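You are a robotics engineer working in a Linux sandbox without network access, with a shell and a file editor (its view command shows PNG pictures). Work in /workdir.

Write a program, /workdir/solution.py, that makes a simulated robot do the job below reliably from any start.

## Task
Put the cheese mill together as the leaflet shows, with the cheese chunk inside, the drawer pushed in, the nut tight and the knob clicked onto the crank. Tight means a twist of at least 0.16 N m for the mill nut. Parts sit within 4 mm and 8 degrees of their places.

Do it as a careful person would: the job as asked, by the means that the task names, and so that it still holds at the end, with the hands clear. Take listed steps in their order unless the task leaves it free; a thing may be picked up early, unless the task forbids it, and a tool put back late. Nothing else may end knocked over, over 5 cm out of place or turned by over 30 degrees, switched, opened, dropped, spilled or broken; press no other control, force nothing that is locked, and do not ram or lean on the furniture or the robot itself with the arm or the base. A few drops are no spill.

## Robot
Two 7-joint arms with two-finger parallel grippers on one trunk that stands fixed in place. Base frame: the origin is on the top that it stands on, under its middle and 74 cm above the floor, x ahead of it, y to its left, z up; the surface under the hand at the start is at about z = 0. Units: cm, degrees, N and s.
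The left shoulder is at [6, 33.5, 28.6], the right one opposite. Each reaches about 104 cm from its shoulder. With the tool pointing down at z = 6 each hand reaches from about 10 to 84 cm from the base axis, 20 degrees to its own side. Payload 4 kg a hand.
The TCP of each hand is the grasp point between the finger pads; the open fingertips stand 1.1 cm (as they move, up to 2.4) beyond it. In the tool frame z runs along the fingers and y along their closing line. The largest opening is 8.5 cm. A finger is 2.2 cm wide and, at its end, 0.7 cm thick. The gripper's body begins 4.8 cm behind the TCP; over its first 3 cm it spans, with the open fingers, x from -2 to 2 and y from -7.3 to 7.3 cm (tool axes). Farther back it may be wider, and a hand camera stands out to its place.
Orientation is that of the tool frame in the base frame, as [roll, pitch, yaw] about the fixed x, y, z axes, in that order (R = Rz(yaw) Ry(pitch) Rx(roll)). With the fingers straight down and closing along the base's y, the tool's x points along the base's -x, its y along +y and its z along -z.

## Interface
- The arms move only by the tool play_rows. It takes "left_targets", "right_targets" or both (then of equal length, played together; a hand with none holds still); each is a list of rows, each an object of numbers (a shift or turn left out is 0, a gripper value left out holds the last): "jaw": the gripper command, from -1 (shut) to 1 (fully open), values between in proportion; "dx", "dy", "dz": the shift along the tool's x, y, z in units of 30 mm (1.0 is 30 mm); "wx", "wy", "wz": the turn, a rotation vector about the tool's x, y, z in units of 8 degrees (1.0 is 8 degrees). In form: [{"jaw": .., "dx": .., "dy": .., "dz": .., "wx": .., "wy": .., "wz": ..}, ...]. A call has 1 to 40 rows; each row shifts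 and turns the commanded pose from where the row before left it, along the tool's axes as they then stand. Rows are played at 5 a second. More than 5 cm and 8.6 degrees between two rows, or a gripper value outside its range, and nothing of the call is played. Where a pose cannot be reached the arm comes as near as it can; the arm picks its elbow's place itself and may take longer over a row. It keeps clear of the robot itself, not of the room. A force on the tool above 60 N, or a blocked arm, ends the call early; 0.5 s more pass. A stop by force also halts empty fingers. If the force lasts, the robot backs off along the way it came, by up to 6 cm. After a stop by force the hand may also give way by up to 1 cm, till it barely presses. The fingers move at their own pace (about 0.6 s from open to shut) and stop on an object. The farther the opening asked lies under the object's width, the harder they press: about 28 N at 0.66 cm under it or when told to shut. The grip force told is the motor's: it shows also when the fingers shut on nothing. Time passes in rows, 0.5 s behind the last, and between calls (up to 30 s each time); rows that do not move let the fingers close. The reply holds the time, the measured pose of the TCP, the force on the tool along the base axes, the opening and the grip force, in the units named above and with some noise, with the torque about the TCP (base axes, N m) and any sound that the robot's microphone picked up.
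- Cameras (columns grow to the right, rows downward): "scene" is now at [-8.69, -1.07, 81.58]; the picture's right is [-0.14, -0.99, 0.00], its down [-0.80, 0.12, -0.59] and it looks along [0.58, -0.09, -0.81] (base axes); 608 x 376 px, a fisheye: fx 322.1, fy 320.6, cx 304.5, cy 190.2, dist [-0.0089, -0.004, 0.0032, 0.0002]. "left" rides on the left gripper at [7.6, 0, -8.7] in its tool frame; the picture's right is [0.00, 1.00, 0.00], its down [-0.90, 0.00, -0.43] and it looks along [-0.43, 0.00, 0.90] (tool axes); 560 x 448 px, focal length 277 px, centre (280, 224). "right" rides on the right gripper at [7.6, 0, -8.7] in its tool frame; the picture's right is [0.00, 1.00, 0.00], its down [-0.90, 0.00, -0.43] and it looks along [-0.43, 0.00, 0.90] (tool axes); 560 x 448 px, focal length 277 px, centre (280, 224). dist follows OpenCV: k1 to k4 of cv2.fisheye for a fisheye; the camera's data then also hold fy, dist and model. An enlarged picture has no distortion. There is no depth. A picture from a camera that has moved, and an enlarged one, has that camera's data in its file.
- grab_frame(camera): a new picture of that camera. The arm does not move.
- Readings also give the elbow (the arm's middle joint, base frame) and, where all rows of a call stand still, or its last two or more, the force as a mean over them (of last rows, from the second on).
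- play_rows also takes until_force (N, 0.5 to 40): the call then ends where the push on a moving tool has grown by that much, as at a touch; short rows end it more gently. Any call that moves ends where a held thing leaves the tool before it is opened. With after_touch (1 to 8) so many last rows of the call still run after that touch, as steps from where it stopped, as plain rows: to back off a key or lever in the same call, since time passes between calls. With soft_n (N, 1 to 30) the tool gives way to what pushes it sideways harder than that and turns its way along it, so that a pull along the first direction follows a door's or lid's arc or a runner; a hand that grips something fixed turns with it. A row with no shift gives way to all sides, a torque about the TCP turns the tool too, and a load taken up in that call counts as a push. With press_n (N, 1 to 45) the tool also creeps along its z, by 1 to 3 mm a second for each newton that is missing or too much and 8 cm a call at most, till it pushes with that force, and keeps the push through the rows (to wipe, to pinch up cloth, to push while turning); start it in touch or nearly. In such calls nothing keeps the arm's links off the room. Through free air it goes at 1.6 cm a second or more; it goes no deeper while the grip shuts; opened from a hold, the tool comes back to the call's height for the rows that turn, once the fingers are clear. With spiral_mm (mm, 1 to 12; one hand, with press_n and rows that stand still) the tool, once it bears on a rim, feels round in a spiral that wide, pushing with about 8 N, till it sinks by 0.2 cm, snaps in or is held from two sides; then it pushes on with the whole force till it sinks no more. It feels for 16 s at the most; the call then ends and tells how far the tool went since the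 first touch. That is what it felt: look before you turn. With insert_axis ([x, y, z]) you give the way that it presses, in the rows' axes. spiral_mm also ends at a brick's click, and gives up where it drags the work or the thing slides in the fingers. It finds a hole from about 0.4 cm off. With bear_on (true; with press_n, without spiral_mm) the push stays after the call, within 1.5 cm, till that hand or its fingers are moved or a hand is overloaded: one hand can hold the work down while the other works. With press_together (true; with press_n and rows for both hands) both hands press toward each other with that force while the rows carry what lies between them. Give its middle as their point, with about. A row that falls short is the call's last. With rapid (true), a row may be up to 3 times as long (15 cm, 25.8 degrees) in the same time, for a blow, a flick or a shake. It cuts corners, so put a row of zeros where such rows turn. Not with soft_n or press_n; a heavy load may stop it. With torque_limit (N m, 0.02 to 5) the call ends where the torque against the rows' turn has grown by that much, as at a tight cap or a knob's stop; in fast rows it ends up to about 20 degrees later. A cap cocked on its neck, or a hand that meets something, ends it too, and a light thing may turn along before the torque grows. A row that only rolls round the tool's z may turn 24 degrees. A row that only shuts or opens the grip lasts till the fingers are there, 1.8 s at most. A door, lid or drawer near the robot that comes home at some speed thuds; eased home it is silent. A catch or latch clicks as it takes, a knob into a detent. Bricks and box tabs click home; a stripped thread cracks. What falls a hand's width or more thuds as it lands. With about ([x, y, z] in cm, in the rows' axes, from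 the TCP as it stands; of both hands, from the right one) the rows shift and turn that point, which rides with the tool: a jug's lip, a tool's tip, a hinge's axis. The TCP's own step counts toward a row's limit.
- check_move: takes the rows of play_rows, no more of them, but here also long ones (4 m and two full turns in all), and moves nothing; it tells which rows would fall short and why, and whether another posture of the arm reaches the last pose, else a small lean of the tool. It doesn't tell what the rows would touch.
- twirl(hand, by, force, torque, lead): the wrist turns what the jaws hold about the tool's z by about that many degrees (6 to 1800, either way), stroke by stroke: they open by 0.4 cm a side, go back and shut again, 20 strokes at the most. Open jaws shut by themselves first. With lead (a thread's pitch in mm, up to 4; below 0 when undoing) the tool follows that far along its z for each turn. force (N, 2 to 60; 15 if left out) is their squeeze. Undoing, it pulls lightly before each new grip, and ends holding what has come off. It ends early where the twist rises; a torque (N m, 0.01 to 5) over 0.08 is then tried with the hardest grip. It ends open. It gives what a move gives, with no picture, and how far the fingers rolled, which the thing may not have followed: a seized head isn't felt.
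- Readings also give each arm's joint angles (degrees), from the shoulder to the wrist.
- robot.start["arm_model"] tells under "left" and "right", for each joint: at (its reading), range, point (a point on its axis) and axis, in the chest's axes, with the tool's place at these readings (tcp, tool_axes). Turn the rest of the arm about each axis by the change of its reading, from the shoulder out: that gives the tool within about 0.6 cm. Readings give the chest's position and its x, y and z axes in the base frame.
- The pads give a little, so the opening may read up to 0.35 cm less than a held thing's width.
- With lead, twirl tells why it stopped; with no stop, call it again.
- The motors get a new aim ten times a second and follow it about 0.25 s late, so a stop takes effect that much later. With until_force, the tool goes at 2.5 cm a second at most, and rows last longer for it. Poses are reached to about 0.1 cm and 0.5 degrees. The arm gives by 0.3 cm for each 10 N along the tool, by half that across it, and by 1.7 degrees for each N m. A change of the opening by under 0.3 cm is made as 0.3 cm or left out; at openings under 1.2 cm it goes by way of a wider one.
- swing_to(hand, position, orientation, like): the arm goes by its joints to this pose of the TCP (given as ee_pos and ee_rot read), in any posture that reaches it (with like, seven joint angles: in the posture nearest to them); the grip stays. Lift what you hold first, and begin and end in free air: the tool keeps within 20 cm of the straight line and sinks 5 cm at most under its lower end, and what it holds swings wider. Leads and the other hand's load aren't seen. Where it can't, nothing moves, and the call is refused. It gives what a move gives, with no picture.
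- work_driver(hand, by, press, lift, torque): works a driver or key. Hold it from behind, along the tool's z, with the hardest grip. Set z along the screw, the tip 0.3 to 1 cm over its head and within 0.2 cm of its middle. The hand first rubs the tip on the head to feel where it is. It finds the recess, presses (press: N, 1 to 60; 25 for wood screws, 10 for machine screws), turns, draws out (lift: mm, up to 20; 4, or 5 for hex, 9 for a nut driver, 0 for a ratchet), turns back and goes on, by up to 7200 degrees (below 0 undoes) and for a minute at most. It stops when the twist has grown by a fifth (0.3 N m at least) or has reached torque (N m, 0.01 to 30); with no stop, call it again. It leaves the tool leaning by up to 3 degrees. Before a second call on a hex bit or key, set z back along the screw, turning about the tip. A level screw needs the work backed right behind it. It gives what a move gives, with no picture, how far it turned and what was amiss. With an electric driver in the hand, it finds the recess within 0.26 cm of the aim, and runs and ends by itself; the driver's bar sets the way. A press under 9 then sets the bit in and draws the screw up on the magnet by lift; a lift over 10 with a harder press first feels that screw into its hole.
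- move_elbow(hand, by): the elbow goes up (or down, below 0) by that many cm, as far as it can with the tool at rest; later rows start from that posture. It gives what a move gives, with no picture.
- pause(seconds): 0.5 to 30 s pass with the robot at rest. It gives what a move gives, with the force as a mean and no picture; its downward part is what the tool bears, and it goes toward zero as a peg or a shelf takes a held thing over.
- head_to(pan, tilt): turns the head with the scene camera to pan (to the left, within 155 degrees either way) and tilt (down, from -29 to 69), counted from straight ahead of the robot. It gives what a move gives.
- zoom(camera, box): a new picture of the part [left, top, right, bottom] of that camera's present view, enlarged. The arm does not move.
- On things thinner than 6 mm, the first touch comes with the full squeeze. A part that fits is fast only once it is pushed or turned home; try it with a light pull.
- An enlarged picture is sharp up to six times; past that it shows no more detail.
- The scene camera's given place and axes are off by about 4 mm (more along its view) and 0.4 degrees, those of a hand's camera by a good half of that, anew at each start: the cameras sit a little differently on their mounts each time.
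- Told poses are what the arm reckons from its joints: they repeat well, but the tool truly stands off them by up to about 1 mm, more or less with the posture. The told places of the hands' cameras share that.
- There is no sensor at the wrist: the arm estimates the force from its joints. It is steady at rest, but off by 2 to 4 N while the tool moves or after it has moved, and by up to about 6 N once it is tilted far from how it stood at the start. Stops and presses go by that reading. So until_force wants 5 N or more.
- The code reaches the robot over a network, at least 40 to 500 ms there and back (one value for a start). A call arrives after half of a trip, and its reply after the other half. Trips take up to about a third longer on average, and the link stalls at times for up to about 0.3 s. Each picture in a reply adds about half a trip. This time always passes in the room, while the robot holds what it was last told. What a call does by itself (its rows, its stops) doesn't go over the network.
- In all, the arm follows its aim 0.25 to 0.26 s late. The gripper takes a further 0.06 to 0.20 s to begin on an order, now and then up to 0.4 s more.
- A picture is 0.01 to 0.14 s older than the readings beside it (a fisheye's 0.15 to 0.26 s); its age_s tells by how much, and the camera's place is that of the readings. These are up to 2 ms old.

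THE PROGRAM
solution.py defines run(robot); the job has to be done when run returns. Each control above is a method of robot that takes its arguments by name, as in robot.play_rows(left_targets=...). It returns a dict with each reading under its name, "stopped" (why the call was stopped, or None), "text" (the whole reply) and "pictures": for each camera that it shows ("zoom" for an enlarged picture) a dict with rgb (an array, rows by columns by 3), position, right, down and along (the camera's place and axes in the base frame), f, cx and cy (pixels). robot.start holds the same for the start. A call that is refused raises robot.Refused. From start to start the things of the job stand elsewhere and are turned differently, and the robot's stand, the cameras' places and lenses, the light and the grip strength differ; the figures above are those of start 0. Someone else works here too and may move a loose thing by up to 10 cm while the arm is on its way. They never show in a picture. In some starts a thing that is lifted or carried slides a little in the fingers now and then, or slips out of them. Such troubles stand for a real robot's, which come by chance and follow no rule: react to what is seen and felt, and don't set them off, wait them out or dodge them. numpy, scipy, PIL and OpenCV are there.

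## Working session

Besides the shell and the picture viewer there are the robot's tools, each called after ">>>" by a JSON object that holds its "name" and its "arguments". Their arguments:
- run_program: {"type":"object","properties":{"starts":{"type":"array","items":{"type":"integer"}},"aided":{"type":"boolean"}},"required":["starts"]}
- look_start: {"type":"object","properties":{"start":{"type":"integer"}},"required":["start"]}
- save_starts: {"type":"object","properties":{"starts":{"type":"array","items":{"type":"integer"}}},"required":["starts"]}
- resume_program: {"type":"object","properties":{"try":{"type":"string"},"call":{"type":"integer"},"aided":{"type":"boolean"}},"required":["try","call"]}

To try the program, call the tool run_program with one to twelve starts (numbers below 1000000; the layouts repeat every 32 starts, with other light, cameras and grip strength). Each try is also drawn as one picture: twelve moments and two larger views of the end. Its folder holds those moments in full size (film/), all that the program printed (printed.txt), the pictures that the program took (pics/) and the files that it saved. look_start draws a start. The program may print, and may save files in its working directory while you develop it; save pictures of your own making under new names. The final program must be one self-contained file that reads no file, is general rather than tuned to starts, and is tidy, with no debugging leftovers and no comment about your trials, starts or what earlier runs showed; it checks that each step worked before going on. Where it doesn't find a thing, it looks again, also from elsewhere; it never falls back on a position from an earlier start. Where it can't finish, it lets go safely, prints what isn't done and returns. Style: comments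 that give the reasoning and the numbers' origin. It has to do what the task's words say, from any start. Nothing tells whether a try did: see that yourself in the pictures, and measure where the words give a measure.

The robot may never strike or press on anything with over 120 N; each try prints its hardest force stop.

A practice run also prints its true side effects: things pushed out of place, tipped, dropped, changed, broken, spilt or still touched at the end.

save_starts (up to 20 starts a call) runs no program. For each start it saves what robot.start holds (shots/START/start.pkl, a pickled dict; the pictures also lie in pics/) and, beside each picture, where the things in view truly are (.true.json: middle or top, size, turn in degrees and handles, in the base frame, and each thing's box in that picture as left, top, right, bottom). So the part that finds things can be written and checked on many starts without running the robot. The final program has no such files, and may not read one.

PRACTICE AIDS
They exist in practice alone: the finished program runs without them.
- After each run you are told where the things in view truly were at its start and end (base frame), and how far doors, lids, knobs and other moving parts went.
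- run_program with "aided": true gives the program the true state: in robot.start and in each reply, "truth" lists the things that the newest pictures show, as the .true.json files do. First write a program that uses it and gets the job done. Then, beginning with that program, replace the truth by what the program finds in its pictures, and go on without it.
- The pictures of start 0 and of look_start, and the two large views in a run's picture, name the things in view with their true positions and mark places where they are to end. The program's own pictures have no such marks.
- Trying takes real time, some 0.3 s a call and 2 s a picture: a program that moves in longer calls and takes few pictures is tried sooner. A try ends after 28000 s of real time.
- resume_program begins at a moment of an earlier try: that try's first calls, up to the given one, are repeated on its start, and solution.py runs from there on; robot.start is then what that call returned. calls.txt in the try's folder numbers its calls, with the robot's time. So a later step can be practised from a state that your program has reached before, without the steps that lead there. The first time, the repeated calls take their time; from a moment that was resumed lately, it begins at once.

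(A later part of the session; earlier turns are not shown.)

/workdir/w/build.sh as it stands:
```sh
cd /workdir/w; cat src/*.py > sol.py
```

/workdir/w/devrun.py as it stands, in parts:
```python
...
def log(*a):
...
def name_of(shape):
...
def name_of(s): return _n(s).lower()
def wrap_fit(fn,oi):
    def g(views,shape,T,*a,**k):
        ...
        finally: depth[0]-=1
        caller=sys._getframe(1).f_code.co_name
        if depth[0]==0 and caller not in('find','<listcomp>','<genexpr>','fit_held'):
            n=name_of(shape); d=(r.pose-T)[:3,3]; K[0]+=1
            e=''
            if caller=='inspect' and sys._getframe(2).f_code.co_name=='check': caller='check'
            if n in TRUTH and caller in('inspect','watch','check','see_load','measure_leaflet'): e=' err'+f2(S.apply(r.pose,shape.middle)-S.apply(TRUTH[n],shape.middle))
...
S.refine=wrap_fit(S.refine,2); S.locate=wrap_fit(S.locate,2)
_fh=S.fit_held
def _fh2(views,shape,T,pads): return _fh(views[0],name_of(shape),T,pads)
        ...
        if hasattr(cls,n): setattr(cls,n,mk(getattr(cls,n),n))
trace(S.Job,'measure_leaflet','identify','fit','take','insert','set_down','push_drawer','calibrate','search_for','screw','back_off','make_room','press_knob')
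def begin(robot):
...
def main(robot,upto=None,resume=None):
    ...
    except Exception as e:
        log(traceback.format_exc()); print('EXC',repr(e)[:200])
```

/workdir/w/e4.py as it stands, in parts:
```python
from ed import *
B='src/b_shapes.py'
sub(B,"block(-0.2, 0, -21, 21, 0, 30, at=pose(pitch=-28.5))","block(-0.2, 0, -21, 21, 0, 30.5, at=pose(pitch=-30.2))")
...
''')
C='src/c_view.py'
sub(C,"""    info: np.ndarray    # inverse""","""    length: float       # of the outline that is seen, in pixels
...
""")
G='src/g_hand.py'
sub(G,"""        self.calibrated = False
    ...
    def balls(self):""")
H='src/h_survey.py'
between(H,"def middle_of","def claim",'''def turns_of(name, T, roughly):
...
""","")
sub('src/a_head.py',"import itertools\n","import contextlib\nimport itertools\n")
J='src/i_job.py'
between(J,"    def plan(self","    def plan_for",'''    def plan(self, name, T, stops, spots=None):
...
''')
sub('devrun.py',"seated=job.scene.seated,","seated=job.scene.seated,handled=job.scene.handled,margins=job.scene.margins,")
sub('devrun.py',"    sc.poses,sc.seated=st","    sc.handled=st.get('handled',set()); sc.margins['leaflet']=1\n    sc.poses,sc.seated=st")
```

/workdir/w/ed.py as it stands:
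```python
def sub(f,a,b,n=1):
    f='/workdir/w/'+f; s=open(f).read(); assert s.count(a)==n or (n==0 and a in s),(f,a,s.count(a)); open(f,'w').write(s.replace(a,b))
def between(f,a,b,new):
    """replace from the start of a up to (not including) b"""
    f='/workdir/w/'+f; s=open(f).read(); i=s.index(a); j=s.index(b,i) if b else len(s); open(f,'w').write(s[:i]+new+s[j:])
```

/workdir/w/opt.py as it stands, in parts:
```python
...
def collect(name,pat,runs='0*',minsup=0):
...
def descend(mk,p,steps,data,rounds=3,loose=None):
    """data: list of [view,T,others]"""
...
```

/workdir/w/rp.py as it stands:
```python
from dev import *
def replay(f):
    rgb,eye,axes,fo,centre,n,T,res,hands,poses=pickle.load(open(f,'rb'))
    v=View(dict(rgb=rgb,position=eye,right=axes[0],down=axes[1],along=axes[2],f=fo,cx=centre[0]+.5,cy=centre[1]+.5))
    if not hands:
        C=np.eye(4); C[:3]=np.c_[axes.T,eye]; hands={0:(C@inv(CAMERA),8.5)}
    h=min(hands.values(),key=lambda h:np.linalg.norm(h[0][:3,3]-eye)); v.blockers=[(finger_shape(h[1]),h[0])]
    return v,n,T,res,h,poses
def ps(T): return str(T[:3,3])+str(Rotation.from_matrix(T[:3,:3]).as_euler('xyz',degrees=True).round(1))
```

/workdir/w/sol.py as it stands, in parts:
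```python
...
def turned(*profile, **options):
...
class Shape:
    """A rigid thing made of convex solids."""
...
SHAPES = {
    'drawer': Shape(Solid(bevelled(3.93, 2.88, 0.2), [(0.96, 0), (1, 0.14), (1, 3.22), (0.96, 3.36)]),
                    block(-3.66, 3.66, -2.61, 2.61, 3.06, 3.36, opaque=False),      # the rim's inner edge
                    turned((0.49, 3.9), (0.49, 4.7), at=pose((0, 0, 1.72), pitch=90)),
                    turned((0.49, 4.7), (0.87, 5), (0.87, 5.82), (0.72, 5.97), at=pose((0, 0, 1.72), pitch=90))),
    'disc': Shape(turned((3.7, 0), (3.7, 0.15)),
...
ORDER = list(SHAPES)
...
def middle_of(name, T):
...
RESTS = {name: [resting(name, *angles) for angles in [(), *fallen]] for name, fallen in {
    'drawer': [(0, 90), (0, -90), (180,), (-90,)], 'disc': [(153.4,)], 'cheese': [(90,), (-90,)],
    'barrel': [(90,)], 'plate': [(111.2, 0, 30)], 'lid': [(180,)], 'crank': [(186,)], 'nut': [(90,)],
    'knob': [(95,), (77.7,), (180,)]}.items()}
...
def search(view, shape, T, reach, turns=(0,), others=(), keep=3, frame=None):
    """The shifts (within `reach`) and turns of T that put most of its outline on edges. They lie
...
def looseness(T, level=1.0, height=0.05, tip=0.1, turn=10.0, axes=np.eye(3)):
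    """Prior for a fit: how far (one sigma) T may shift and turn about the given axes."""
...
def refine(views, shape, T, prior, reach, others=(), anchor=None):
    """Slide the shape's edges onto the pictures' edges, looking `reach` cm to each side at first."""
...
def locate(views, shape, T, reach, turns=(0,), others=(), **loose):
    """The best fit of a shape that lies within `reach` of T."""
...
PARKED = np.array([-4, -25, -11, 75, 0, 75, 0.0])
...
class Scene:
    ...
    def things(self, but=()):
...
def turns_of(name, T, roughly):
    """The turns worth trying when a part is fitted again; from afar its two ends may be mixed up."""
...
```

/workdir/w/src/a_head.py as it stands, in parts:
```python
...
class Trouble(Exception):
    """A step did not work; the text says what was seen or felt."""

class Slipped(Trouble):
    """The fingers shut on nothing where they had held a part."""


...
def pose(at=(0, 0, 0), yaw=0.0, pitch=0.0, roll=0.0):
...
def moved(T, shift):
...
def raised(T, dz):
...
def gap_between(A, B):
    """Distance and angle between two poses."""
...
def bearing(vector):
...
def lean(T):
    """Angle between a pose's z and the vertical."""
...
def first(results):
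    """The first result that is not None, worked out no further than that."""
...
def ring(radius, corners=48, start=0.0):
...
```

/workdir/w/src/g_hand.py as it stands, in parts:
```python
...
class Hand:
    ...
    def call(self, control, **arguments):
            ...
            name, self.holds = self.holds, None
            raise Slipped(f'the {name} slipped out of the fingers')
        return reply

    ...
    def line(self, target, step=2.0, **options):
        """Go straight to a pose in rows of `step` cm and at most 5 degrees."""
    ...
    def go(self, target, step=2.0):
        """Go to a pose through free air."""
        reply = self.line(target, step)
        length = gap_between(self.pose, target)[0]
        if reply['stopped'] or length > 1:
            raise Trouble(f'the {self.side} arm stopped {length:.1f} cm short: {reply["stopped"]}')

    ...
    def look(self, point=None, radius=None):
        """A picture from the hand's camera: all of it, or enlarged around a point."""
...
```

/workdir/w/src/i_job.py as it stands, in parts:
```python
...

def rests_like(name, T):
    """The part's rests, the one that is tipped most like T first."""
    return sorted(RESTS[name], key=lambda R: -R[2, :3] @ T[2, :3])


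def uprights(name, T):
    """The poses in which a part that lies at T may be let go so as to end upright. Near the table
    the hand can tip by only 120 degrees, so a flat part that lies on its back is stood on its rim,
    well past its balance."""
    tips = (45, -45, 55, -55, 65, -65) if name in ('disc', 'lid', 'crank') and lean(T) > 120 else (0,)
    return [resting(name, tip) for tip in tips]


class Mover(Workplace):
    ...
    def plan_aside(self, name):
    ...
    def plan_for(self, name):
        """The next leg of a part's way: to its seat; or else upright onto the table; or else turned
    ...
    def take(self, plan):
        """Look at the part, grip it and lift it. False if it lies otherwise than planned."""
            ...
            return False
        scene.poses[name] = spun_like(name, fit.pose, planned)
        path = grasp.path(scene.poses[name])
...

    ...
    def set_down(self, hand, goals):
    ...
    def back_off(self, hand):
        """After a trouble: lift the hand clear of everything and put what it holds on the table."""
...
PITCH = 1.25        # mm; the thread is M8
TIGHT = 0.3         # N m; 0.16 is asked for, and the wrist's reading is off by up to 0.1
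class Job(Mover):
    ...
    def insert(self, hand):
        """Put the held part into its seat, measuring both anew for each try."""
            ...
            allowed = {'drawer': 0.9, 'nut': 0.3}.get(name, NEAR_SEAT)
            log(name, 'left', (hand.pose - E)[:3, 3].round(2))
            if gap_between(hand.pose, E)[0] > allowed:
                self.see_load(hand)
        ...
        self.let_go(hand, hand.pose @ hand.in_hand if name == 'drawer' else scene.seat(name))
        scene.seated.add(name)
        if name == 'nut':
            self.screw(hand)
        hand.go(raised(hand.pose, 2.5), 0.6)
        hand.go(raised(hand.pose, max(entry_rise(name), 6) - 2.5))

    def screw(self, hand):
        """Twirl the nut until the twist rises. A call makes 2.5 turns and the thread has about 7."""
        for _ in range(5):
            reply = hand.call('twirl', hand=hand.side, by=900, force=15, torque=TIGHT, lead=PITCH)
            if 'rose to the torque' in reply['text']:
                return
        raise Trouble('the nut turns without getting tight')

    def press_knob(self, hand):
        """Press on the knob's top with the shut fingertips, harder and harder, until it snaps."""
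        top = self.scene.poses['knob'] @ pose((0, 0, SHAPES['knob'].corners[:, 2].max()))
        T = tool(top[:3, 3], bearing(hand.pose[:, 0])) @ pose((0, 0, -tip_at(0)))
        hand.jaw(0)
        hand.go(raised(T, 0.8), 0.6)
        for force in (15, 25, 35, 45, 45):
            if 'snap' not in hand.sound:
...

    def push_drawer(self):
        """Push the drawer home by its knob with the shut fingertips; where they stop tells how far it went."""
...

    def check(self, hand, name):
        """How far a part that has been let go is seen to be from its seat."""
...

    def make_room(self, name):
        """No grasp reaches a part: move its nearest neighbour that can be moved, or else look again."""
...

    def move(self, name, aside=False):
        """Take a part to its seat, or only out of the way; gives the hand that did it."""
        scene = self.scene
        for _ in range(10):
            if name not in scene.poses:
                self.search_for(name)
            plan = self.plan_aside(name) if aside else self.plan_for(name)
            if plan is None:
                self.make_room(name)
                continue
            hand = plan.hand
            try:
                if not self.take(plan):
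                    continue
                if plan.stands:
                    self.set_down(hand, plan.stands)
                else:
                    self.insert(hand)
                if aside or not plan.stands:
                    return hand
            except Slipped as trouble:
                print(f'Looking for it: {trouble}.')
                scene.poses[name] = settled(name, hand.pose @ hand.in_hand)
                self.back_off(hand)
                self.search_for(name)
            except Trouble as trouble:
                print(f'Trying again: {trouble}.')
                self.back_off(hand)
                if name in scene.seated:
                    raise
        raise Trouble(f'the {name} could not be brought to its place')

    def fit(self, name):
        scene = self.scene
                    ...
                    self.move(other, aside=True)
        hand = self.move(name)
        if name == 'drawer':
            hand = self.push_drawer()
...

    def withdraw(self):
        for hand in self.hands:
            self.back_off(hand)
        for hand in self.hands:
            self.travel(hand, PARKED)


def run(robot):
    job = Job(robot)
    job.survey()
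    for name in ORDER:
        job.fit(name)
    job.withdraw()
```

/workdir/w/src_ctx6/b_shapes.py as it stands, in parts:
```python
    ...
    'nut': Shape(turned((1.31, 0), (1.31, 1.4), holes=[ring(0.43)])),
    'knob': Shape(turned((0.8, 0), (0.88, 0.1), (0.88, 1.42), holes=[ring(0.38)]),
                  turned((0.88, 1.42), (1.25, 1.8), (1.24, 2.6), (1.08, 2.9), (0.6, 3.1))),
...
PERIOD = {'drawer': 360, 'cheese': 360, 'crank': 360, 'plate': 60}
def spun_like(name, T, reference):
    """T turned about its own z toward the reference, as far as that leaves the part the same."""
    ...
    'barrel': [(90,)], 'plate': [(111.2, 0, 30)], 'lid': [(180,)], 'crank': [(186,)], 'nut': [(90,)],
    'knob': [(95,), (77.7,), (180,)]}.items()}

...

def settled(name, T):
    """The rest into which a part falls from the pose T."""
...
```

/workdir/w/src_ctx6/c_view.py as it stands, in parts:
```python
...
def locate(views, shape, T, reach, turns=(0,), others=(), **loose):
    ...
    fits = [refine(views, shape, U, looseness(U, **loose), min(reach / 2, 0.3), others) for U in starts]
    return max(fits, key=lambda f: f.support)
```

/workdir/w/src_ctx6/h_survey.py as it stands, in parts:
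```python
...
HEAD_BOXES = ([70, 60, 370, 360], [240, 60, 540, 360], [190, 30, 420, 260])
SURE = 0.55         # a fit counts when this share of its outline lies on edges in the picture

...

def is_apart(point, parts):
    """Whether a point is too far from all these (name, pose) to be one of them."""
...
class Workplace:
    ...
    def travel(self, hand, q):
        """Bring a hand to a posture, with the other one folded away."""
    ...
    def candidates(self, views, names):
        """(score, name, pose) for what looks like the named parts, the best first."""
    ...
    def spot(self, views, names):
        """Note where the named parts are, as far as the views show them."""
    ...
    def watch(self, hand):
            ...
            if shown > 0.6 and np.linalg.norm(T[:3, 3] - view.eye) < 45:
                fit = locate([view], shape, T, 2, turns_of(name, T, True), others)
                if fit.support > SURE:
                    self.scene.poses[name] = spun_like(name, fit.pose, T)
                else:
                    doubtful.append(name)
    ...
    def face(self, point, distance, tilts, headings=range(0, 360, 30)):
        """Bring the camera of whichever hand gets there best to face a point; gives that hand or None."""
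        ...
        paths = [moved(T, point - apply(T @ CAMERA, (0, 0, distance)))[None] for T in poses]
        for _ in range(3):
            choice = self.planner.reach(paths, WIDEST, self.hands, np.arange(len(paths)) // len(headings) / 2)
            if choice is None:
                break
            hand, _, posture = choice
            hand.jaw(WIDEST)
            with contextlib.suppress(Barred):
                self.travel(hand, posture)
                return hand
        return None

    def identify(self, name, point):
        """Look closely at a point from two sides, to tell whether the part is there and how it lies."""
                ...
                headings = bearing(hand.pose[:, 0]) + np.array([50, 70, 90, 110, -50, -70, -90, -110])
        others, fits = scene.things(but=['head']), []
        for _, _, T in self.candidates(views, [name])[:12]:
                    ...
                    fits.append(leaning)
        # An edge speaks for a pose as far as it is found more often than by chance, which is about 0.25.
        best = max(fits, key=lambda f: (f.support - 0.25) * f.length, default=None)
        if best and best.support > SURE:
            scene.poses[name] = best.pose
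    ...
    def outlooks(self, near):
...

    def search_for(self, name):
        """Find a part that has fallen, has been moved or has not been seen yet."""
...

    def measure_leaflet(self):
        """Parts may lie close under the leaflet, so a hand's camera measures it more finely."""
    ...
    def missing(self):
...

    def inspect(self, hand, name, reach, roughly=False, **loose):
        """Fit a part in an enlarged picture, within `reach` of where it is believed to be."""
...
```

View /tmp/m.png

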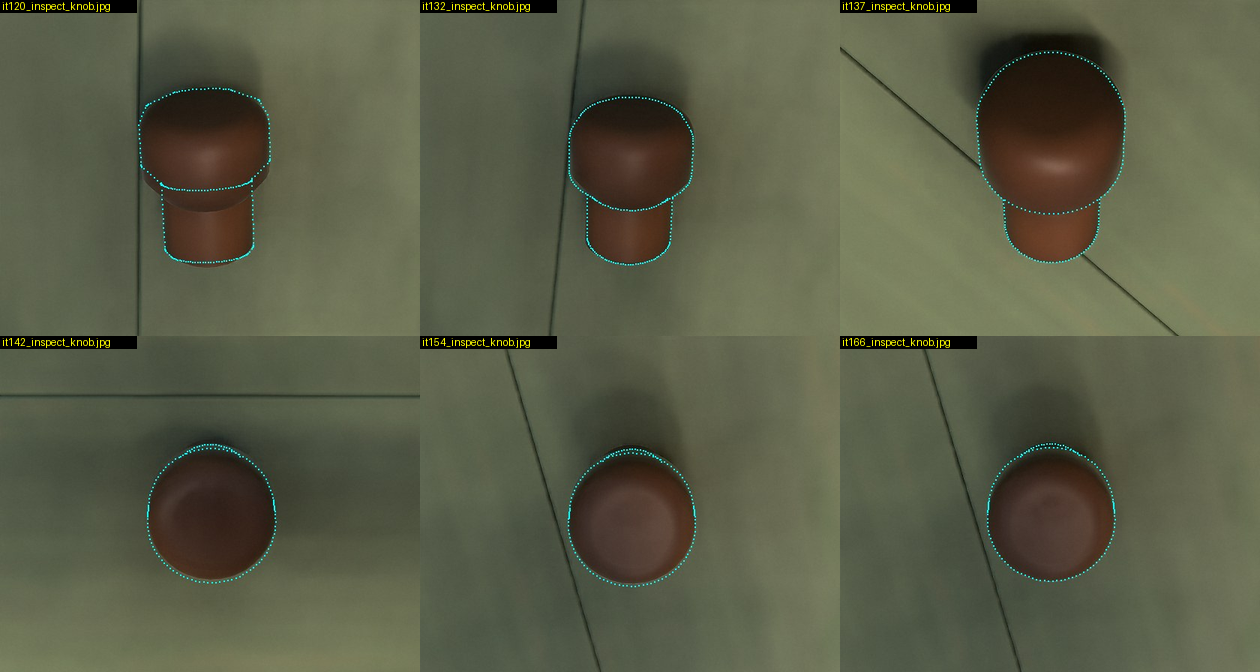

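```bash
cd /workdir; python3 w/mont.py /tmp/m.png 3 0.75 runs/023_start0/fit*_check_crank.jpg runs/023_start7/fit*_check_crank.jpg runs/023_start15/fit*_check_crank.jpg runs/023_start15/fit*_check_barrel.jpg runs/023_start7/fit*_check_lid.jpg runs/023_start7/fit*_see_load_crank.jpg; grep -h -E 'fit[0-9]+ (inspect|see_load|see_seat|check)' runs/023_*/log.txt | awk '{k=$2" "$3; a[k]=a[k]" "$5} END{for(k in a) print k, a[k]}' | sort
```

```text
check barrel  0.84 0.56 0.83 0.83
check cheese  0.95 0.94 0.96 1.00
check crank  0.64 0.52 0.52 0.92
check disc  0.89 0.89 0.94 0.94
check drawer  0.91 0.90 0.93 0.99
check knob  0.92 0.99
check lid  1.00 0.94 0.98 1.00
check nut  0.85 0.92 0.91 0.93
check plate  0.96 0.84 0.94 0.94
inspect barrel  0.76 0.90 0.67 0.81 0.68 0.82 0.68 0.79
inspect cheese  0.91 0.99 0.74 0.97 0.93 0.93 0.82 0.95 0.93 0.84 1.00
inspect crank  0.75 0.61 0.74 0.71 0.71 0.67 0.72 0.71 0.76 0.71 0.77 0.80 0.72 0.68
inspect disc  0.87 0.04 0.82 0.85 0.96 0.99 0.89 0.91 0.93 0.91 0.90 0.88 0.89 0.91
inspect drawer  0.74 0.68 0.61 0.78 0.77 0.68 0.89 0.70 0.71 0.72
inspect knob  0.60 0.64 0.45 0.54 0.56 0.65 0.74 0.91 0.76 0.76 0.50 0.68 0.67 0.92 0.97 0.54 0.54 0.50 0.53 0.91 0.85 0.71 0.76 0.57 0.62 0.60 0.89 0.64 0.97 0.86 0.87
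inspect lid  1.00 1.00 0.88 1.00 1.00 0.99 1.00 0.96
inspect nut  0.87 0.77 0.78 0.77 0.89 0.80 0.83 0.73
inspect plate  0.99 0.91 0.94 0.95 0.99 0.87 0.82 0.95
see_load barrel  0.73 0.68 0.66 0.78
see_load cheese  0.97 0.97 0.97 0.97 0.95 0.96
see_load crank  0.84 0.87 0.89 0.76 0.78 0.77 0.79 0.91 0.83 0.89
see_load disc  0.97 0.94 0.92 0.90 0.93 0.85 0.85 0.99
see_load drawer  0.69 0.75 0.75 0.60 0.58 0.64
see_load knob  0.81 0.82 0.89 0.83 0.96 0.69 0.68 0.88 0.89 1.00 1.00 0.94 0.66 0.71 0.72 0.78 0.97 0.99 0.93 0.96
see_load lid  0.92 0.98 0.99 0.96
see_load nut  0.73 0.76 0.77 0.77 0.77 0.70
see_load plate  0.99 0.81 0.98 0.91
see_seat crank  0.88 0.92 0.89 0.90
see_seat spindle  0.98 0.96 0.82 0.86 0.98 0.97 0.93 0.93 1.00 0.86 0.93 1.00 0.95 0.92 0.99 0.86 0.83 0.85 0.98 1.00 0.97 0.96 0.97 0.86 0.87 0.87 0.97 0.95 0.97
```

View /tmp/m.png

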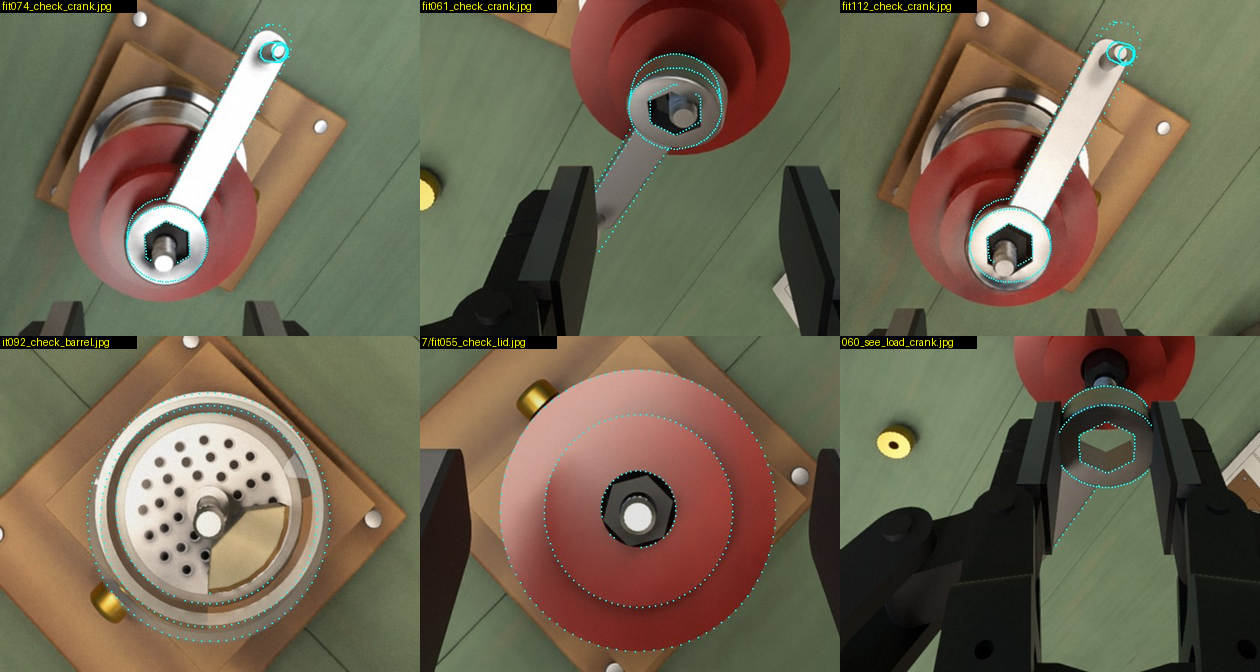

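```bash
cd /workdir; for s in 0 7 9 15; do grep -B2 -A0 -E ' twirl ' runs/023_start$s/log.txt | grep -E 'twirl|jaw' | sed -E "s/\{[^}]*\}//" | cut -c1-260; echo; done
```

```text
#297 t456 r jaw-0.07  [32.99 -0.09 19.31] [-179.8 -0.2 90.3] F[-0 0 1] o4.0 
#298 t521 r twirl  [32.99 0.02 18.93] [179.5 1.0 -89.7] F[-1 -0 -2] o4.29 fingers rolled: 900.0 | strokes: 6
#299 t585 r twirl  [33.00 0.01 18.70] [179.7 0.0 -169.5] F[-1 2 1] o4.16 fingers rolled: 800.0 | strokes: 5
#300 t638 r twirl  [32.97 0.01 18.54] [-179.5 0.6 -38.6] F[-0 -0 2] o4.16 fingers rolled: 450.0 | strokes: 5 | stopped: the twist at the wrist rose to the torque asked for

#280 t479 l jaw-0.07  [32.99 0.01 19.49] [-180.0 0.0 -44.8] F[-1 0 1] o3.96 
#281 t541 l twirl  [33.00 0.00 19.21] [179.2 -0.2 134.9] F[-2 3 0] o4.24 fingers rolled: 900.0 | strokes: 6
#282 t601 l twirl  [32.93 0.07 19.05] [178.9 -0.2 94.5] F[-2 0 -1] o4.24 fingers rolled: 760.0 | strokes: 5
#283 t653 l twirl  [33.04 0.03 18.98] [-179.9 1.3 179.4] F[-0 2 0] o4.28 fingers rolled: 501.0 | strokes: 5 | stopped: the twist at the wrist rose to the torque asked for

#278 t525 r jaw-0.07  [59.93 -2.94 19.33] [180.0 0.2 29.9] F[2 -1 -1] o4.0 
#279 t588 r twirl  [59.96 -2.97 19.08] [-179.7 0.5 -150.2] F[-0 1 0] o4.2 fingers rolled: 900.0 | strokes: 6
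#280 t659 r twirl  [59.98 -2.96 18.74] [-179.5 -0.5 -149.8] F[0 -1 -1] o4.2 fingers rolled: 900.0 | strokes: 6
#281 t708 r twirl  [60.00 -2.96 18.58] [179.7 -0.2 18.9] F[-0 0 -1] o4.28 fingers rolled: 362.0 | strokes: 5 | stopped: the twist at the wrist rose to the torque asked for

#403 t632 l jaw-0.07  [28.03 -4.94 19.38] [179.6 -0.2 -60.0] F[1 -2 -1] o4.0 
#404 t695 l twirl  [28.03 -4.95 19.11] [-180.0 -1.0 120.0] F[0 -0 -2] o4.22 fingers rolled: 900.0 | strokes: 6
#405 t755 l twirl  [28.07 -4.99 18.78] [-179.1 -0.7 79.8] F[1 -0 -0] o4.14 fingers rolled: 760.0 | strokes: 5
#406 t807 l twirl  [28.08 -5.02 18.59] [178.1 -0.8 -173.6] F[1 -0 -1] o4.14 fingers rolled: 476.0 | strokes: 5 | stopped: the twist at the wrist rose to the torque asked for
```

```bash
cd /workdir/w; cat > t30.py <<'EOF'
from opt import *
import time
def locB(views, shape, T, reach, turns=(0,), others=(), **loose):
    best=locate(views,shape,T,reach,turns,others,**loose)
    if best.support<.8:
        fits=[best]+[refine(views,shape,U,looseness(U,**loose),.15,others) for U in (moved(best.pose,(x,y,0)) for x,y in ring(.15,6))]
        best=max(fits,key=lambda f:f.support)
    return best
for name in sys.argv[1:]:
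    A=[];B=[];D=[]
    for j,v,n,T,res,h,poses in collect(name,'inspect','02[23]*'):
        oth=[(dict(SHAPES,mill=MILL,leaflet=LEAFLET)[k],U) for k,U in poses.items() if k!=name and (k in SHAPES or k in('mill','leaflet'))]
        a=locate([v],SHAPES[name],T,1,turns_of(name,T,True),oth); b=locB([v],SHAPES[name],T,1,turns_of(name,T,True),oth)
        A.append(a.support);B.append(b.support);D.append(gap_between(a.pose,b.pose)[0])
    print(name); print(' '.join(f'{x*100:3.0f}' for x in A)); print(' '.join(f'{x*100:3.0f}' for x in B)); print(' '.join(f'{x*100:3.0f}' for x in D),flush=True)
EOF
export OMP_NUM_THREADS=1; (timeout 550 python3 t30.py knob nut > /tmp/a.txt 2>&1 & timeout 550 python3 t30.py drawer crank barrel > /tmp/b.txt 2>&1; wait); cat /tmp/a.txt /tmp/b.txt
```

```text
knob
 66  68  48  48  49  42  42  47  50  48  49  72  64  54  93  60  66  45  54  56  62  74  92  76  79  50  68  69  92  98  54  54  50  53  91  88  71  78  57  64  60  92  64  98  86  90
 66  68  51  49  50  50  48  50  50  48  49  72  64  92  93  62  66  50  60  60  69  92  92  78  79  50  72  69  92  98  87  91  94  91  91  88  72  78  68  64  93  92  69  98  86  90
  0   0   1   1   1  17  17  18   0   0   0   0   0   7   0   9   0   5   9  10   6   1   0   1   0   0   3   0   0   0   8  10   7   7   0   0   4   0   4   0   6   0   3   0   0   0
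nut
 87  87  82  81  86  81  87  87  78  80  89  80  83  78
 87  87  82  81  86  81  87  87  85  80  89  80  83  78
  0   0   0   0   0   0   0   0   2   0   0   0   0   0
drawer
 72  65  80  65  16  17  16  12  13  16  16  81  58  85  54  74  67  61  63  77  67  89  61  71  72
 75  65  80  65  19  28  19  14  14  28  16  81  76  85  55  75  67  66  77  81  67  89  77  73  74
  2   0   0   0   8   7   9  16  10   7   3   0   6   0   4   2   0   4   2   2   0   0  16   5  11
crank
 73  64  70  88  78  84  75  61  74  71  71  67  72  71  76  71  77  80  72  68
 74  64  70  88  78  84  77  63  75  71  72  68  73  72  76  72  77  80  74  73
  2   1   2   0   0   0   2   1   1   0   1   1   1   1   1   1   1   0   2   1
barrel
 71  89  85  88  65  76  76  88  67  81  68  80  68  80
 78  89  85  88  66  77  78  88  70  81  71  82  69  80
  3   0   0   0   2   1   3   0   3   0   2   2   2   0
```

```bash
cd /workdir/w; cat > e5.py <<'EOF'
from ed import *
sub('src/c_view.py','''    return max(fits, key=lambda f: f.support)
''','''    best = max(fits, key=lambda f: f.support)
    if best.support < 0.8:
        # Where two edges run close together, a fit can come to rest between them.
        starts = [moved(best.pose, (x, y, 0)) for x, y in ring(0.15, 6)]
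        fits += [refine(views, shape, U, looseness(U, **loose), 0.15, others) for U in starts]
    return max(fits, key=lambda f: f.support)
''')
EOF
python3 e5.py; sh build.sh; cat > t31.py <<'EOF'
from opt import *
data=[]
for j,v,n,T,res,h,poses in collect('knob','inspect','02[03]*'):
    best=None
    for R in RESTS['knob'][:3]:
        if abs(lean(R)-lean(res))<30:
            turn=res[:3,:3]@R[:3,:3].T
            U=pose((*middle_of('knob',res)[:2],0),bearing([turn[0,0]+turn[1,1],turn[1,0]-turn[0,1]]))@R
            f=locate([v],SHAPES['knob'],U,.5,(0,),(),tip=6 if lean(R)>20 else .1,height=.08)
            if best is None or f.support>best.support: best=f
    data.append([v,best.pose,()])
print(' '.join(f'{lean(d[1]):.0f}' for d in data))
def mk(r0,r1,z1,r2,z2,r3,z3,r4,z4,r5,z5,r6,z6): return Shape(turned((r0,0),(r1,.1),(r1,z1),holes=[ring(.38)]),turned((r1,z1),(r2,z2),(r3,z3),(r4,z4),(r5,z5),(r6,z6)))
p=dict(r0=.8,r1=.88,z1=1.42,r2=1.15,z2=1.66,r3=1.25,z3=1.85,r4=1.24,z4=2.6,r5=1.08,z5=2.9,r6=.6,z6=3.1)
data=data[::2]
p=descend(mk,p,{k:(.03 if k[0]=='r' else .06) for k in p},data,2,dict(height=.08,tip=4))
print(' '.join(f'{lean(d[1]):.0f}' for d in data))
EOF
OMP_NUM_THREADS=1 timeout 570 python3 t31.py
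```

```text
91 89 0 0 88 90 70 70 70 71 0 0 91 94 70 70 72 78 78 0 0 0 0 0 0 90 94 89 89 0 0 90 96 0 0
0.932 {'r0': 0.8, 'r1': 0.88, 'z1': 1.36, 'r2': 1.12, 'z2': 1.66, 'r3': 1.25, 'z3': 1.79, 'r4': 1.24, 'z4': 2.6, 'r5': 1.11, 'z5': 2.9, 'r6': 0.6, 'z6': 3.1}
0.953 {'r0': 0.815, 'r1': 0.895, 'z1': 1.36, 'r2': 1.135, 'z2': 1.66, 'r3': 1.235, 'z3': 1.79, 'r4': 1.24, 'z4': 2.63, 'r5': 1.11, 'z5': 2.9, 'r6': 0.615, 'z6': 3.1}
[0.96 0.94 0.96 0.99 1.   0.92 0.95 0.98 0.97 0.99 0.94 0.92 0.89 0.89 0.94 0.97 0.98 0.96]
94 0 92 74 74 0 90 74 75 77 3 0 0 94 93 0 94 0
```

```bash
cd /workdir/w; cat > e5.py <<'EOF'
from ed import *
between('src/b_shapes.py',"    'knob': Shape(turned((0.8, 0)","}\nORDER",'''    'knob': Shape(turned((0.81, 0), (0.89, 0.1), (0.89, 1.36), holes=[ring(0.38)]),
                  turned((0.89, 1.36), (1.13, 1.66), (1.24, 1.8), (1.24, 2.62), (1.11, 2.9), (0.61, 3.1))),
''')
sub('src/b_shapes.py',"'knob': [(95,), (77.7,), (180,)]","'knob': [(93,), (75,), (180,)]")
between('src/b_shapes.py','def settled(name, T):',None,'''def rests_like(name, T):
    """The part's rests, the one that is tipped most like T first."""
    return sorted(RESTS[name], key=lambda R: -R[2, :3] @ T[2, :3])


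def settled(name, T, rest=None):
    """The part's pose when it has fallen from T into a rest; the nearest one if none is given."""
    rest = rests_like(name, T)[0] if rest is None else rest
    turn = T[:3, :3] @ rest[:3, :3].T
    return pose((*middle_of(name, T)[:2], 0), bearing([turn[0, 0] + turn[1, 1], turn[1, 0] - turn[0, 1]])) @ rest


''')
between('src/i_job.py','def rests_like','def uprights','')
sub('src/g_hand.py','''        reply = self.line(target, step)
        length = gap_between(self.pose, target)[0]
        if reply['stopped'] or length > 1:
''','''        # After a press, the first centimetres of a move only take the load off the arm.
        for _ in range(2):
            reply = self.line(target, step)
            length = gap_between(self.pose, target)[0]
            if reply['stopped'] or length < 0.4:
                break
        if reply['stopped'] or length > 1:
''')
# survey
sub('src/h_survey.py','SURE = 0.55         # a fit counts when this share of its outline lies on edges in the picture',
'''# A fit counts when this share of its outline lies on edges in the picture. By chance about a quarter does.
SURE = 0.5''')
sub('src/h_survey.py','''def is_apart(point, parts):''','''def fit_lying(view, name, T, reach, others, roughly=False):
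    """Fit a part that lies within `reach` of T. On its side, a round part rocks by some degrees,
    and the knob may have tipped from its head onto its neck."""
    starts = [T] + [settled(name, T, R) for R in RESTS[name] if roughly and 10 < abs(lean(R) - lean(T)) < 30]
    loose = dict(height=0.08, tip=4) if 20 < lean(T) < 160 else {}
    best = max((locate([view], SHAPES[name], U, reach, turns_of(name, U, roughly), others, **loose) for U in starts),
               key=lambda f: f.support)
    best.pose = spun_like(name, best.pose, T)
    return best


def is_apart(point, parts):''')
sub('src/h_survey.py','''                fit = locate([view], shape, T, 2, turns_of(name, T, True), others)
                if fit.support > SURE:
                    self.scene.poses[name] = spun_like(name, fit.pose, T)
''','''                fit = fit_lying(view, name, T, 2, others, roughly=True)
                if fit.support > SURE + 0.05:
                    self.scene.poses[name] = fit.pose
''')
between('src/h_survey.py','    def identify(self','        others, fits = scene.things','''    def sights(self, point, radius, hand=None):
        """Close pictures of a point, each from a new side; with a hand, the first from where that is."""
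        headings = np.arange(0, 360, 30)
        for _ in range(3):
            hand = hand or self.face(point, 27, (0, 20, 35, 50), headings) or self.face(point, 40, (20, 45, 65), headings)
            if hand:
                yield hand.look(point, radius)
                hand, headings = None, bearing(hand.pose[:, 0]) + np.array([50, 70, 90, 110, -50, -70, -90, -110])

    def identify(self, name, point):
        """Look closely at a point from two sides, to tell whether the part is there and how it lies."""
        scene, shape = self.scene, SHAPES[name]
        views = list(itertools.islice(self.sights(point, shape.radius + 3), 2))
''')
sub('src/h_survey.py','''        # An edge speaks for a pose as far as it is found more often than by chance, which is about 0.25.
''','''        # An edge speaks for a pose as far as it is found more often than by chance.
''')
sub('src/h_survey.py','if best and best.support > SURE:','if best and best.support > SURE + 0.05:')
between('src/h_survey.py','    def inspect(self',None,'''    def inspect(self, hand, name, reach, roughly=False):
        """Fit a part in an enlarged picture, within `reach` of where it is believed to be."""
        T = self.scene.poses[name]
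        view = hand.look(middle_of(name, T), SHAPES[name].radius + reach + 0.3)
        return fit_lying(view, name, T, reach, self.scene.things(but=(name, 'head')), roughly)

    def see_at_mill(self, name, hand=None):
        """Look for a part in and round its seat, from more sides as long as there is doubt; gives
        its pose or None. One picture does not tell a part's height, so it is only enough
        when it is taken by the hand that has just felt the part into its seat."""
        shape, seat, views, fit = SHAPES[name], self.scene.seat(name), [], None
        others = self.scene.things(but=(name, 'head'))
        for view in self.sights(middle_of(name, seat), shape.radius + (1.2 if hand else 3), hand):
            views.append(view)
            # Until the nut holds it, the crank sags by its own weight.
            starts = [seat, seat @ pose((0, 0, 0.25), pitch=6)]
            if len(views) > 1:
                turns = range(0, PERIOD.get(name, 1), 10)
                starts += [U for rise in (0, 0.8, 1.6) for U in search(view, shape, raised(seat, rise), 2, turns, others)]
            fits = [refine(views, shape, U, looseness(U, level=0.3, height=0.3, tip=3), 0.3, others) for U in starts]
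            fit = max(fits, key=lambda f: f.support - 0.05 * gap_between(f.pose, seat)[0])
            if fit.support > SURE and (is_home(name, fit.pose, seat) if hand else len(views) > 1):
                break
        return fit.pose if fit and fit.support > SURE else None


''')
sub('src/h_survey.py','''def is_apart(point, parts):''','''def is_home(name, T, seat):
    """Whether a part that is seen at T is in its seat: the task's 4 mm and 8 degrees, and the error of a fit."""
    length, angle = gap_between(spun_like(name, T, seat), seat)
    return length < 0.5 and angle < 10


def is_apart(point, parts):''')
# job
sub('src/i_job.py','''            log(name, 'left', (hand.pose - E)[:3, 3].round(2))
''','''            log(name, 'left', (hand.pose - E)[:3, 3].round(2))
''')
between('src/i_job.py','    def screw(self','    def press_knob','''    def screw(self, hand):
        """Twirl the nut until the twist rises. That takes six turns; if it comes much sooner,
        the nut is cocked, so it is undone and started anew."""
        turn = 0
        for _ in range(8):
            reply = hand.call('twirl', hand=hand.side, by=900, force=15, torque=TIGHT, lead=PITCH)
            turn += reply['fingers rolled']
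            if 'rose to the torque' in reply['text']:
                if turn > 1200:
                    return
                hand.call('twirl', hand=hand.side, by=-turn - 180, force=30, lead=-PITCH)
                turn = 0
        raise Trouble('the nut turns without getting tight')

''')
between('src/i_job.py','    def check(self','    def make_room','''    def confirm(self, hand, name):
        """Whether a part that was felt to go home is seen there, too. If not, it counts as loose again."""
        scene = self.scene
        T = self.see_at_mill(name, hand)
        if T is not None and is_home(name, T, scene.seat(name)):
            return True
        scene.seated.discard(name)
        if T is None:
            self.search_for(name)
        else:
            scene.poses[name] = T
        return False

    def recover(self, hand, name):
        """Find a part that has slipped. If it fell over the mill, it may hang on the spindle."""
        scene, T = self.scene, hand.pose @ hand.in_hand
        self.back_off(hand)
        over_mill = np.linalg.norm((middle_of(name, T) - middle_of(name, scene.seat(name)))[:2]) < 6
        seen = self.see_at_mill(name) if over_mill and name != 'drawer' else None
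        scene.poses[name] = settled(name, T) if seen is None else seen
        if seen is None:
            self.search_for(name)

''')
sub('src/i_job.py','''                scene.poses[name] = settled(name, hand.pose @ hand.in_hand)
                self.back_off(hand)
                self.search_for(name)
''','''                self.recover(hand, name)
''')
between('src/i_job.py',"        hand = self.move(name)\n        if name == 'drawer':","    def withdraw",'''        for _ in range(3):
            hand = self.move(name)
            if name == 'drawer':
                hand = self.push_drawer()
            if name == 'knob':
                self.press_knob(hand)
            if self.confirm(hand, name):
                return
        raise Trouble(f'the {name} does not stay in its place')

''')
sub('src/i_job.py',"scene.poses[name] = spun_like(name, fit.pose, planned)","scene.poses[name] = spun_like(name, fit.pose, planned)")
# dev
sub('devrun.py',"""if caller=='inspect' and sys._getframe(2).f_code.co_name=='check': caller='check'""","""pass""")
sub('devrun.py',"""_fh=S.fit_held""","""_fl=S.fit_lying
_wl=wrap_fit(lambda views,shape,T,reach,others,roughly=False:_fl(views[0],name_of(shape),T,reach,others,roughly),1)
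def fit_lying(view,name,T,reach,others,roughly=False):
    CALLER[0]=sys._getframe(1).f_code.co_name
    return _wl([view],S.SHAPES[name],T,reach,others,roughly)
S.fit_lying=fit_lying; CALLER=[None]
_fh=S.fit_held""")
sub('devrun.py',"""        caller=sys._getframe(1).f_code.co_name
""","""        caller=sys._getframe(1).f_code.co_name
        if caller=='fit_lying': caller=CALLER[0]
        if caller=='<listcomp>' and sys._getframe(2).f_code.co_name=='see_at_mill' or caller=='see_at_mill': caller='check'
""")
sub('devrun.py',"'measure_leaflet','identify',","'measure_leaflet','identify','confirm','recover','see_at_mill',")
EOF
python3 e5.py; sh build.sh; python3 -c "import sol"; python3 --version; grep -n "SURE" src/*.py | cut -c1-140
```

```text
Python 3.13.15
src/h_survey.py:6:SURE = 0.5
src/h_survey.py:139:                if fit.support > SURE + 0.05:
src/h_survey.py:183:        if best and best.support > SURE + 0.05:
src/h_survey.py:220:            if fit.support > SURE:
src/h_survey.py:254:            if fit.support < SURE:
src/h_survey.py:281:            if fit.support > SURE and (is_home(name, fit.pose, seat) if hand else len(views) > 1):
src/h_survey.py:283:        return fit.pose if fit and fit.support > SURE else None
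src/i_job.py:103:        if fit.support < SURE:
src/i_job.py:116:        if fit.support > SURE and gap_between(fit.pose, scene.poses[name])[0] < 0.6:
src/i_job.py:151:        if fit.support > SURE:
src/i_job.py:215:        return fit.pose @ inv(T) @ scene.seat(name) if fit.support > SURE else scene.seat(name)
```

```bash
cd /workdir/w; cat > e5.py <<'EOF'
from ed import *
between('src/h_survey.py','    def search_for(self','    def measure_leaflet','''    def search_for(self, name, last=None):
        """Find a part that has fallen, has been moved or has not been seen yet; False if it is nowhere."""
        scene, tried = self.scene, []
        near = scene.poses.pop(name, scene.poses['mill'] if last is None else last)[:3, 3]
        # What slips over the mill may hang on the spindle.
        if name in scene.handled and np.linalg.norm((near - scene.seat(name)[:3, 3])[:2]) < 6:
            T = self.see_at_mill(name)
            if T is not None:
                scene.poses[name] = T
                return True
        for views in self.outlooks(near):
            self.spot(views, [other for other in self.missing() if other != name])
            for _, _, T in self.candidates(views, [name])[:4]:
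                point = middle_of(name, T)
                if is_apart(point, tried + [(other, scene.poses[other]) for other in scene.loose()]):
                    tried.append((name, T))
                    if self.identify(name, point):
                        return True
        return False

''')
between('src/i_job.py','    def confirm(self','    def make_room','''    def confirm(self, hand, name):
        """Whether a part that was felt to go home is seen there, too. If not, it counts as loose
        again; only a drawer that stands out is left in its slot, to be pushed once more."""
        scene, T = self.scene, self.see_at_mill(name, hand)
        if T is None and not self.search_for(name):
            print(f'The {name} was felt to go home and is seen nowhere else; going on.')
            T = scene.seat(name)
        home = T is not None and is_home(name, T, scene.seat(name))
        if T is not None:
            scene.poses[name] = scene.seat(name) if home else T
        if not home and (T is None or name != 'drawer'):
            scene.seated.discard(name)
        return home

''')
between('src/i_job.py','    def move(self','    def fit(self','''    def move(self, name, aside=False):
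        """Take a part to its seat, or only out of the way; gives the hand that did it."""
        scene, hand, last = self.scene, None, None
        for _ in range(12):
            try:
                if hand:
                    self.back_off(hand)
                if name in scene.seated:
                    return hand
                if name not in scene.poses and not self.search_for(name, last) and not self.search_for(name):
                    break
                plan = self.plan_aside(name) if aside else self.plan_for(name)
                if plan is None:
                    self.make_room(name)
                    continue
                hand = plan.hand
                if not self.take(plan):
                    continue
                if not plan.stands:
                    self.insert(hand)
                    return hand
                self.set_down(hand, plan.stands)
                if aside:
                    return hand
            except Trouble as trouble:
                print(f'Trying again: {trouble}.')
                if isinstance(trouble, Lost):
                    scene.poses.pop(name, None)
                    last = hand.pose @ hand.in_hand
        raise Trouble(f'the {name} could not be ' + ('brought to its place' if name in scene.poses else 'found'))

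''')
sub('src/a_head.py','''class Slipped(Trouble):
    """The fingers shut on nothing where they had held a part."""''','''class Lost(Trouble):
    """A part is no longer where the fingers had it."""''')
sub('src/g_hand.py','raise Slipped(','raise Lost(')
sub('src/i_job.py',"raise Trouble('the nut turns without getting tight')","raise Lost('the nut turns without getting tight')")
sub('src/i_job.py','''        scene.seated.add(name)
        if name == 'nut':
            self.screw(hand)
''','''        if name == 'nut':
            self.screw(hand)
        scene.seated.add(name)
''')
between('src/i_job.py','def run(robot):',None,'''def run(robot):
    job, done = Job(robot), []
    try:
        job.survey()
        for name in ORDER:
            job.fit(name)
            done.append(name)
        print('The mill is put together.')
    except Trouble as trouble:
        print(f'Stopped: {trouble}. Not done: {", ".join(ORDER[len(done):])}.')
    finally:
        job.withdraw()
''')
between('src/i_job.py','    def withdraw(self','\n\ndef run','''    def withdraw(self):
        """Put down what is still held and fold the arms away."""
        for hand, step in itertools.product(self.hands, (self.back_off, lambda hand: self.travel(hand, PARKED))):
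            try:
                step(hand)
            except Trouble as trouble:
                print(f'While clearing away: {trouble}.')
''')
sub('devrun.py',"'confirm','recover',","'confirm',")
EOF
python3 e5.py; sh build.sh; python3 -c "import sol"; sed -n '/    def fit(self/,$p' src/i_job.py
```

```text
    def fit(self, name):
        scene = self.scene
        if name == 'drawer':
            for other in scene.loose():
                points = apply(scene.poses[other], SHAPES[other].points)
                if other != name and LANE.distance(scene.poses['mill'], points).min() < 0:
                    self.move(other, aside=True)
        for _ in range(3):
            hand = self.move(name)
            if name == 'drawer':
                hand = self.push_drawer()
            if name == 'knob':
                self.press_knob(hand)
            if self.confirm(hand, name):
                return
        raise Trouble(f'the {name} does not stay in its place')

    def withdraw(self):
        """Put down what is still held and fold the arms away."""
        for hand, step in itertools.product(self.hands, (self.back_off, lambda hand: self.travel(hand, PARKED))):
            try:
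                step(hand)
            except Trouble as trouble:
                print(f'While clearing away: {trouble}.')


def run(robot):
    job, done = Job(robot), []
    try:
        job.survey()
        for name in ORDER:
            job.fit(name)
            done.append(name)
        print('The mill is put together.')
    except Trouble as trouble:
        print(f'Stopped: {trouble}. Not done: {", ".join(ORDER[len(done):])}.')
    finally:
        job.withdraw()
```

```bash
cd /workdir/w; cat > e5.py <<'EOF'
from ed import *
between('src/i_job.py',"            hand = self.move(name)\n            if name == 'drawer':","        raise Trouble(f'the {name} does not stay",'''            hand = self.move(name)
            try:
                if name == 'drawer':
                    hand = self.push_drawer()
                if name == 'knob':
                    self.press_knob(hand)
                if self.confirm(hand, name):
                    return
            except Trouble as trouble:
                print(f'Trying again: {trouble}.')
                for hand in self.hands:
                    self.back_off(hand)
                scene.seated.discard('knob')
''')
sub('devrun.py',"""print('EXC',repr(e)[:200])""","""print('EXC',repr(e)[:200]); job.withdraw()""")
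EOF
python3 e5.py; sh build.sh; python3 -c "import sol"; cat > sm.sh <<'EOF'
# summary of runs: sm.sh 024
for d in /workdir/runs/$1_start*; do echo "== $(basename $d) $(grep -E '^==' $d/log.txt | tail -1)"; grep -E '^(!!|< False|== |> search_for|> make_room|> back_off|pressed [34]|sol\.|[A-Za-z]*Error)|REFUSED|heard: (thud|crack|pop)|stopped: (a|the arm|force|blocked)' $d/log.txt | sed -E 's/^== ([a-z]+) .*/[\1]/; s/^#([0-9]+) .*(heard: [a-z]+|REFUSED|stopped: .{20}).*/#\1 \2/; s/Trouble in //' | cut -c1-90 | uniq | tr '\n' ';' | sed 's/\];/]/g'; echo; done
EOF
sh sm.sh 023
```

```text
== 023_start0 == end at call 416 cpu 64
[drawer]< False;[disc][cheese][barrel][plate][lid][crank][nut][knob]> search_for knob;< False;> search_for knob;< False;[end]> back_off left;> back_off right;
== 023_start15 == end at call 553 cpu 109
[drawer]> make_room knob;< False;> make_room knob;[disc][cheese][barrel][plate][lid][crank][nut][knob]> search_for knob;< False;> search_for knob;< False;> search_for knob;< False;> search_for knob;< False;> search_for knob;< False;[end]> back_off left;> back_off right;
== 023_start7 == knob at call 286 cpu 34
[drawer][disc][cheese][barrel][plate][lid][crank][nut][knob]!! press_knob : the left arm stopped 1.4 cm short: None;!! fit : the left arm stopped 1.4 cm short: None;sol.Trouble: the left arm stopped 1.4 cm short: None;
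== 023_start9 == knob at call 284 cpu 34
[drawer][disc][cheese][barrel][plate][lid][crank][nut][knob]!! press_knob : the left arm stopped 1.8 cm short: None;!! fit : the left arm stopped 1.8 cm short: None;sol.Trouble: the left arm stopped 1.8 cm short: None;
```

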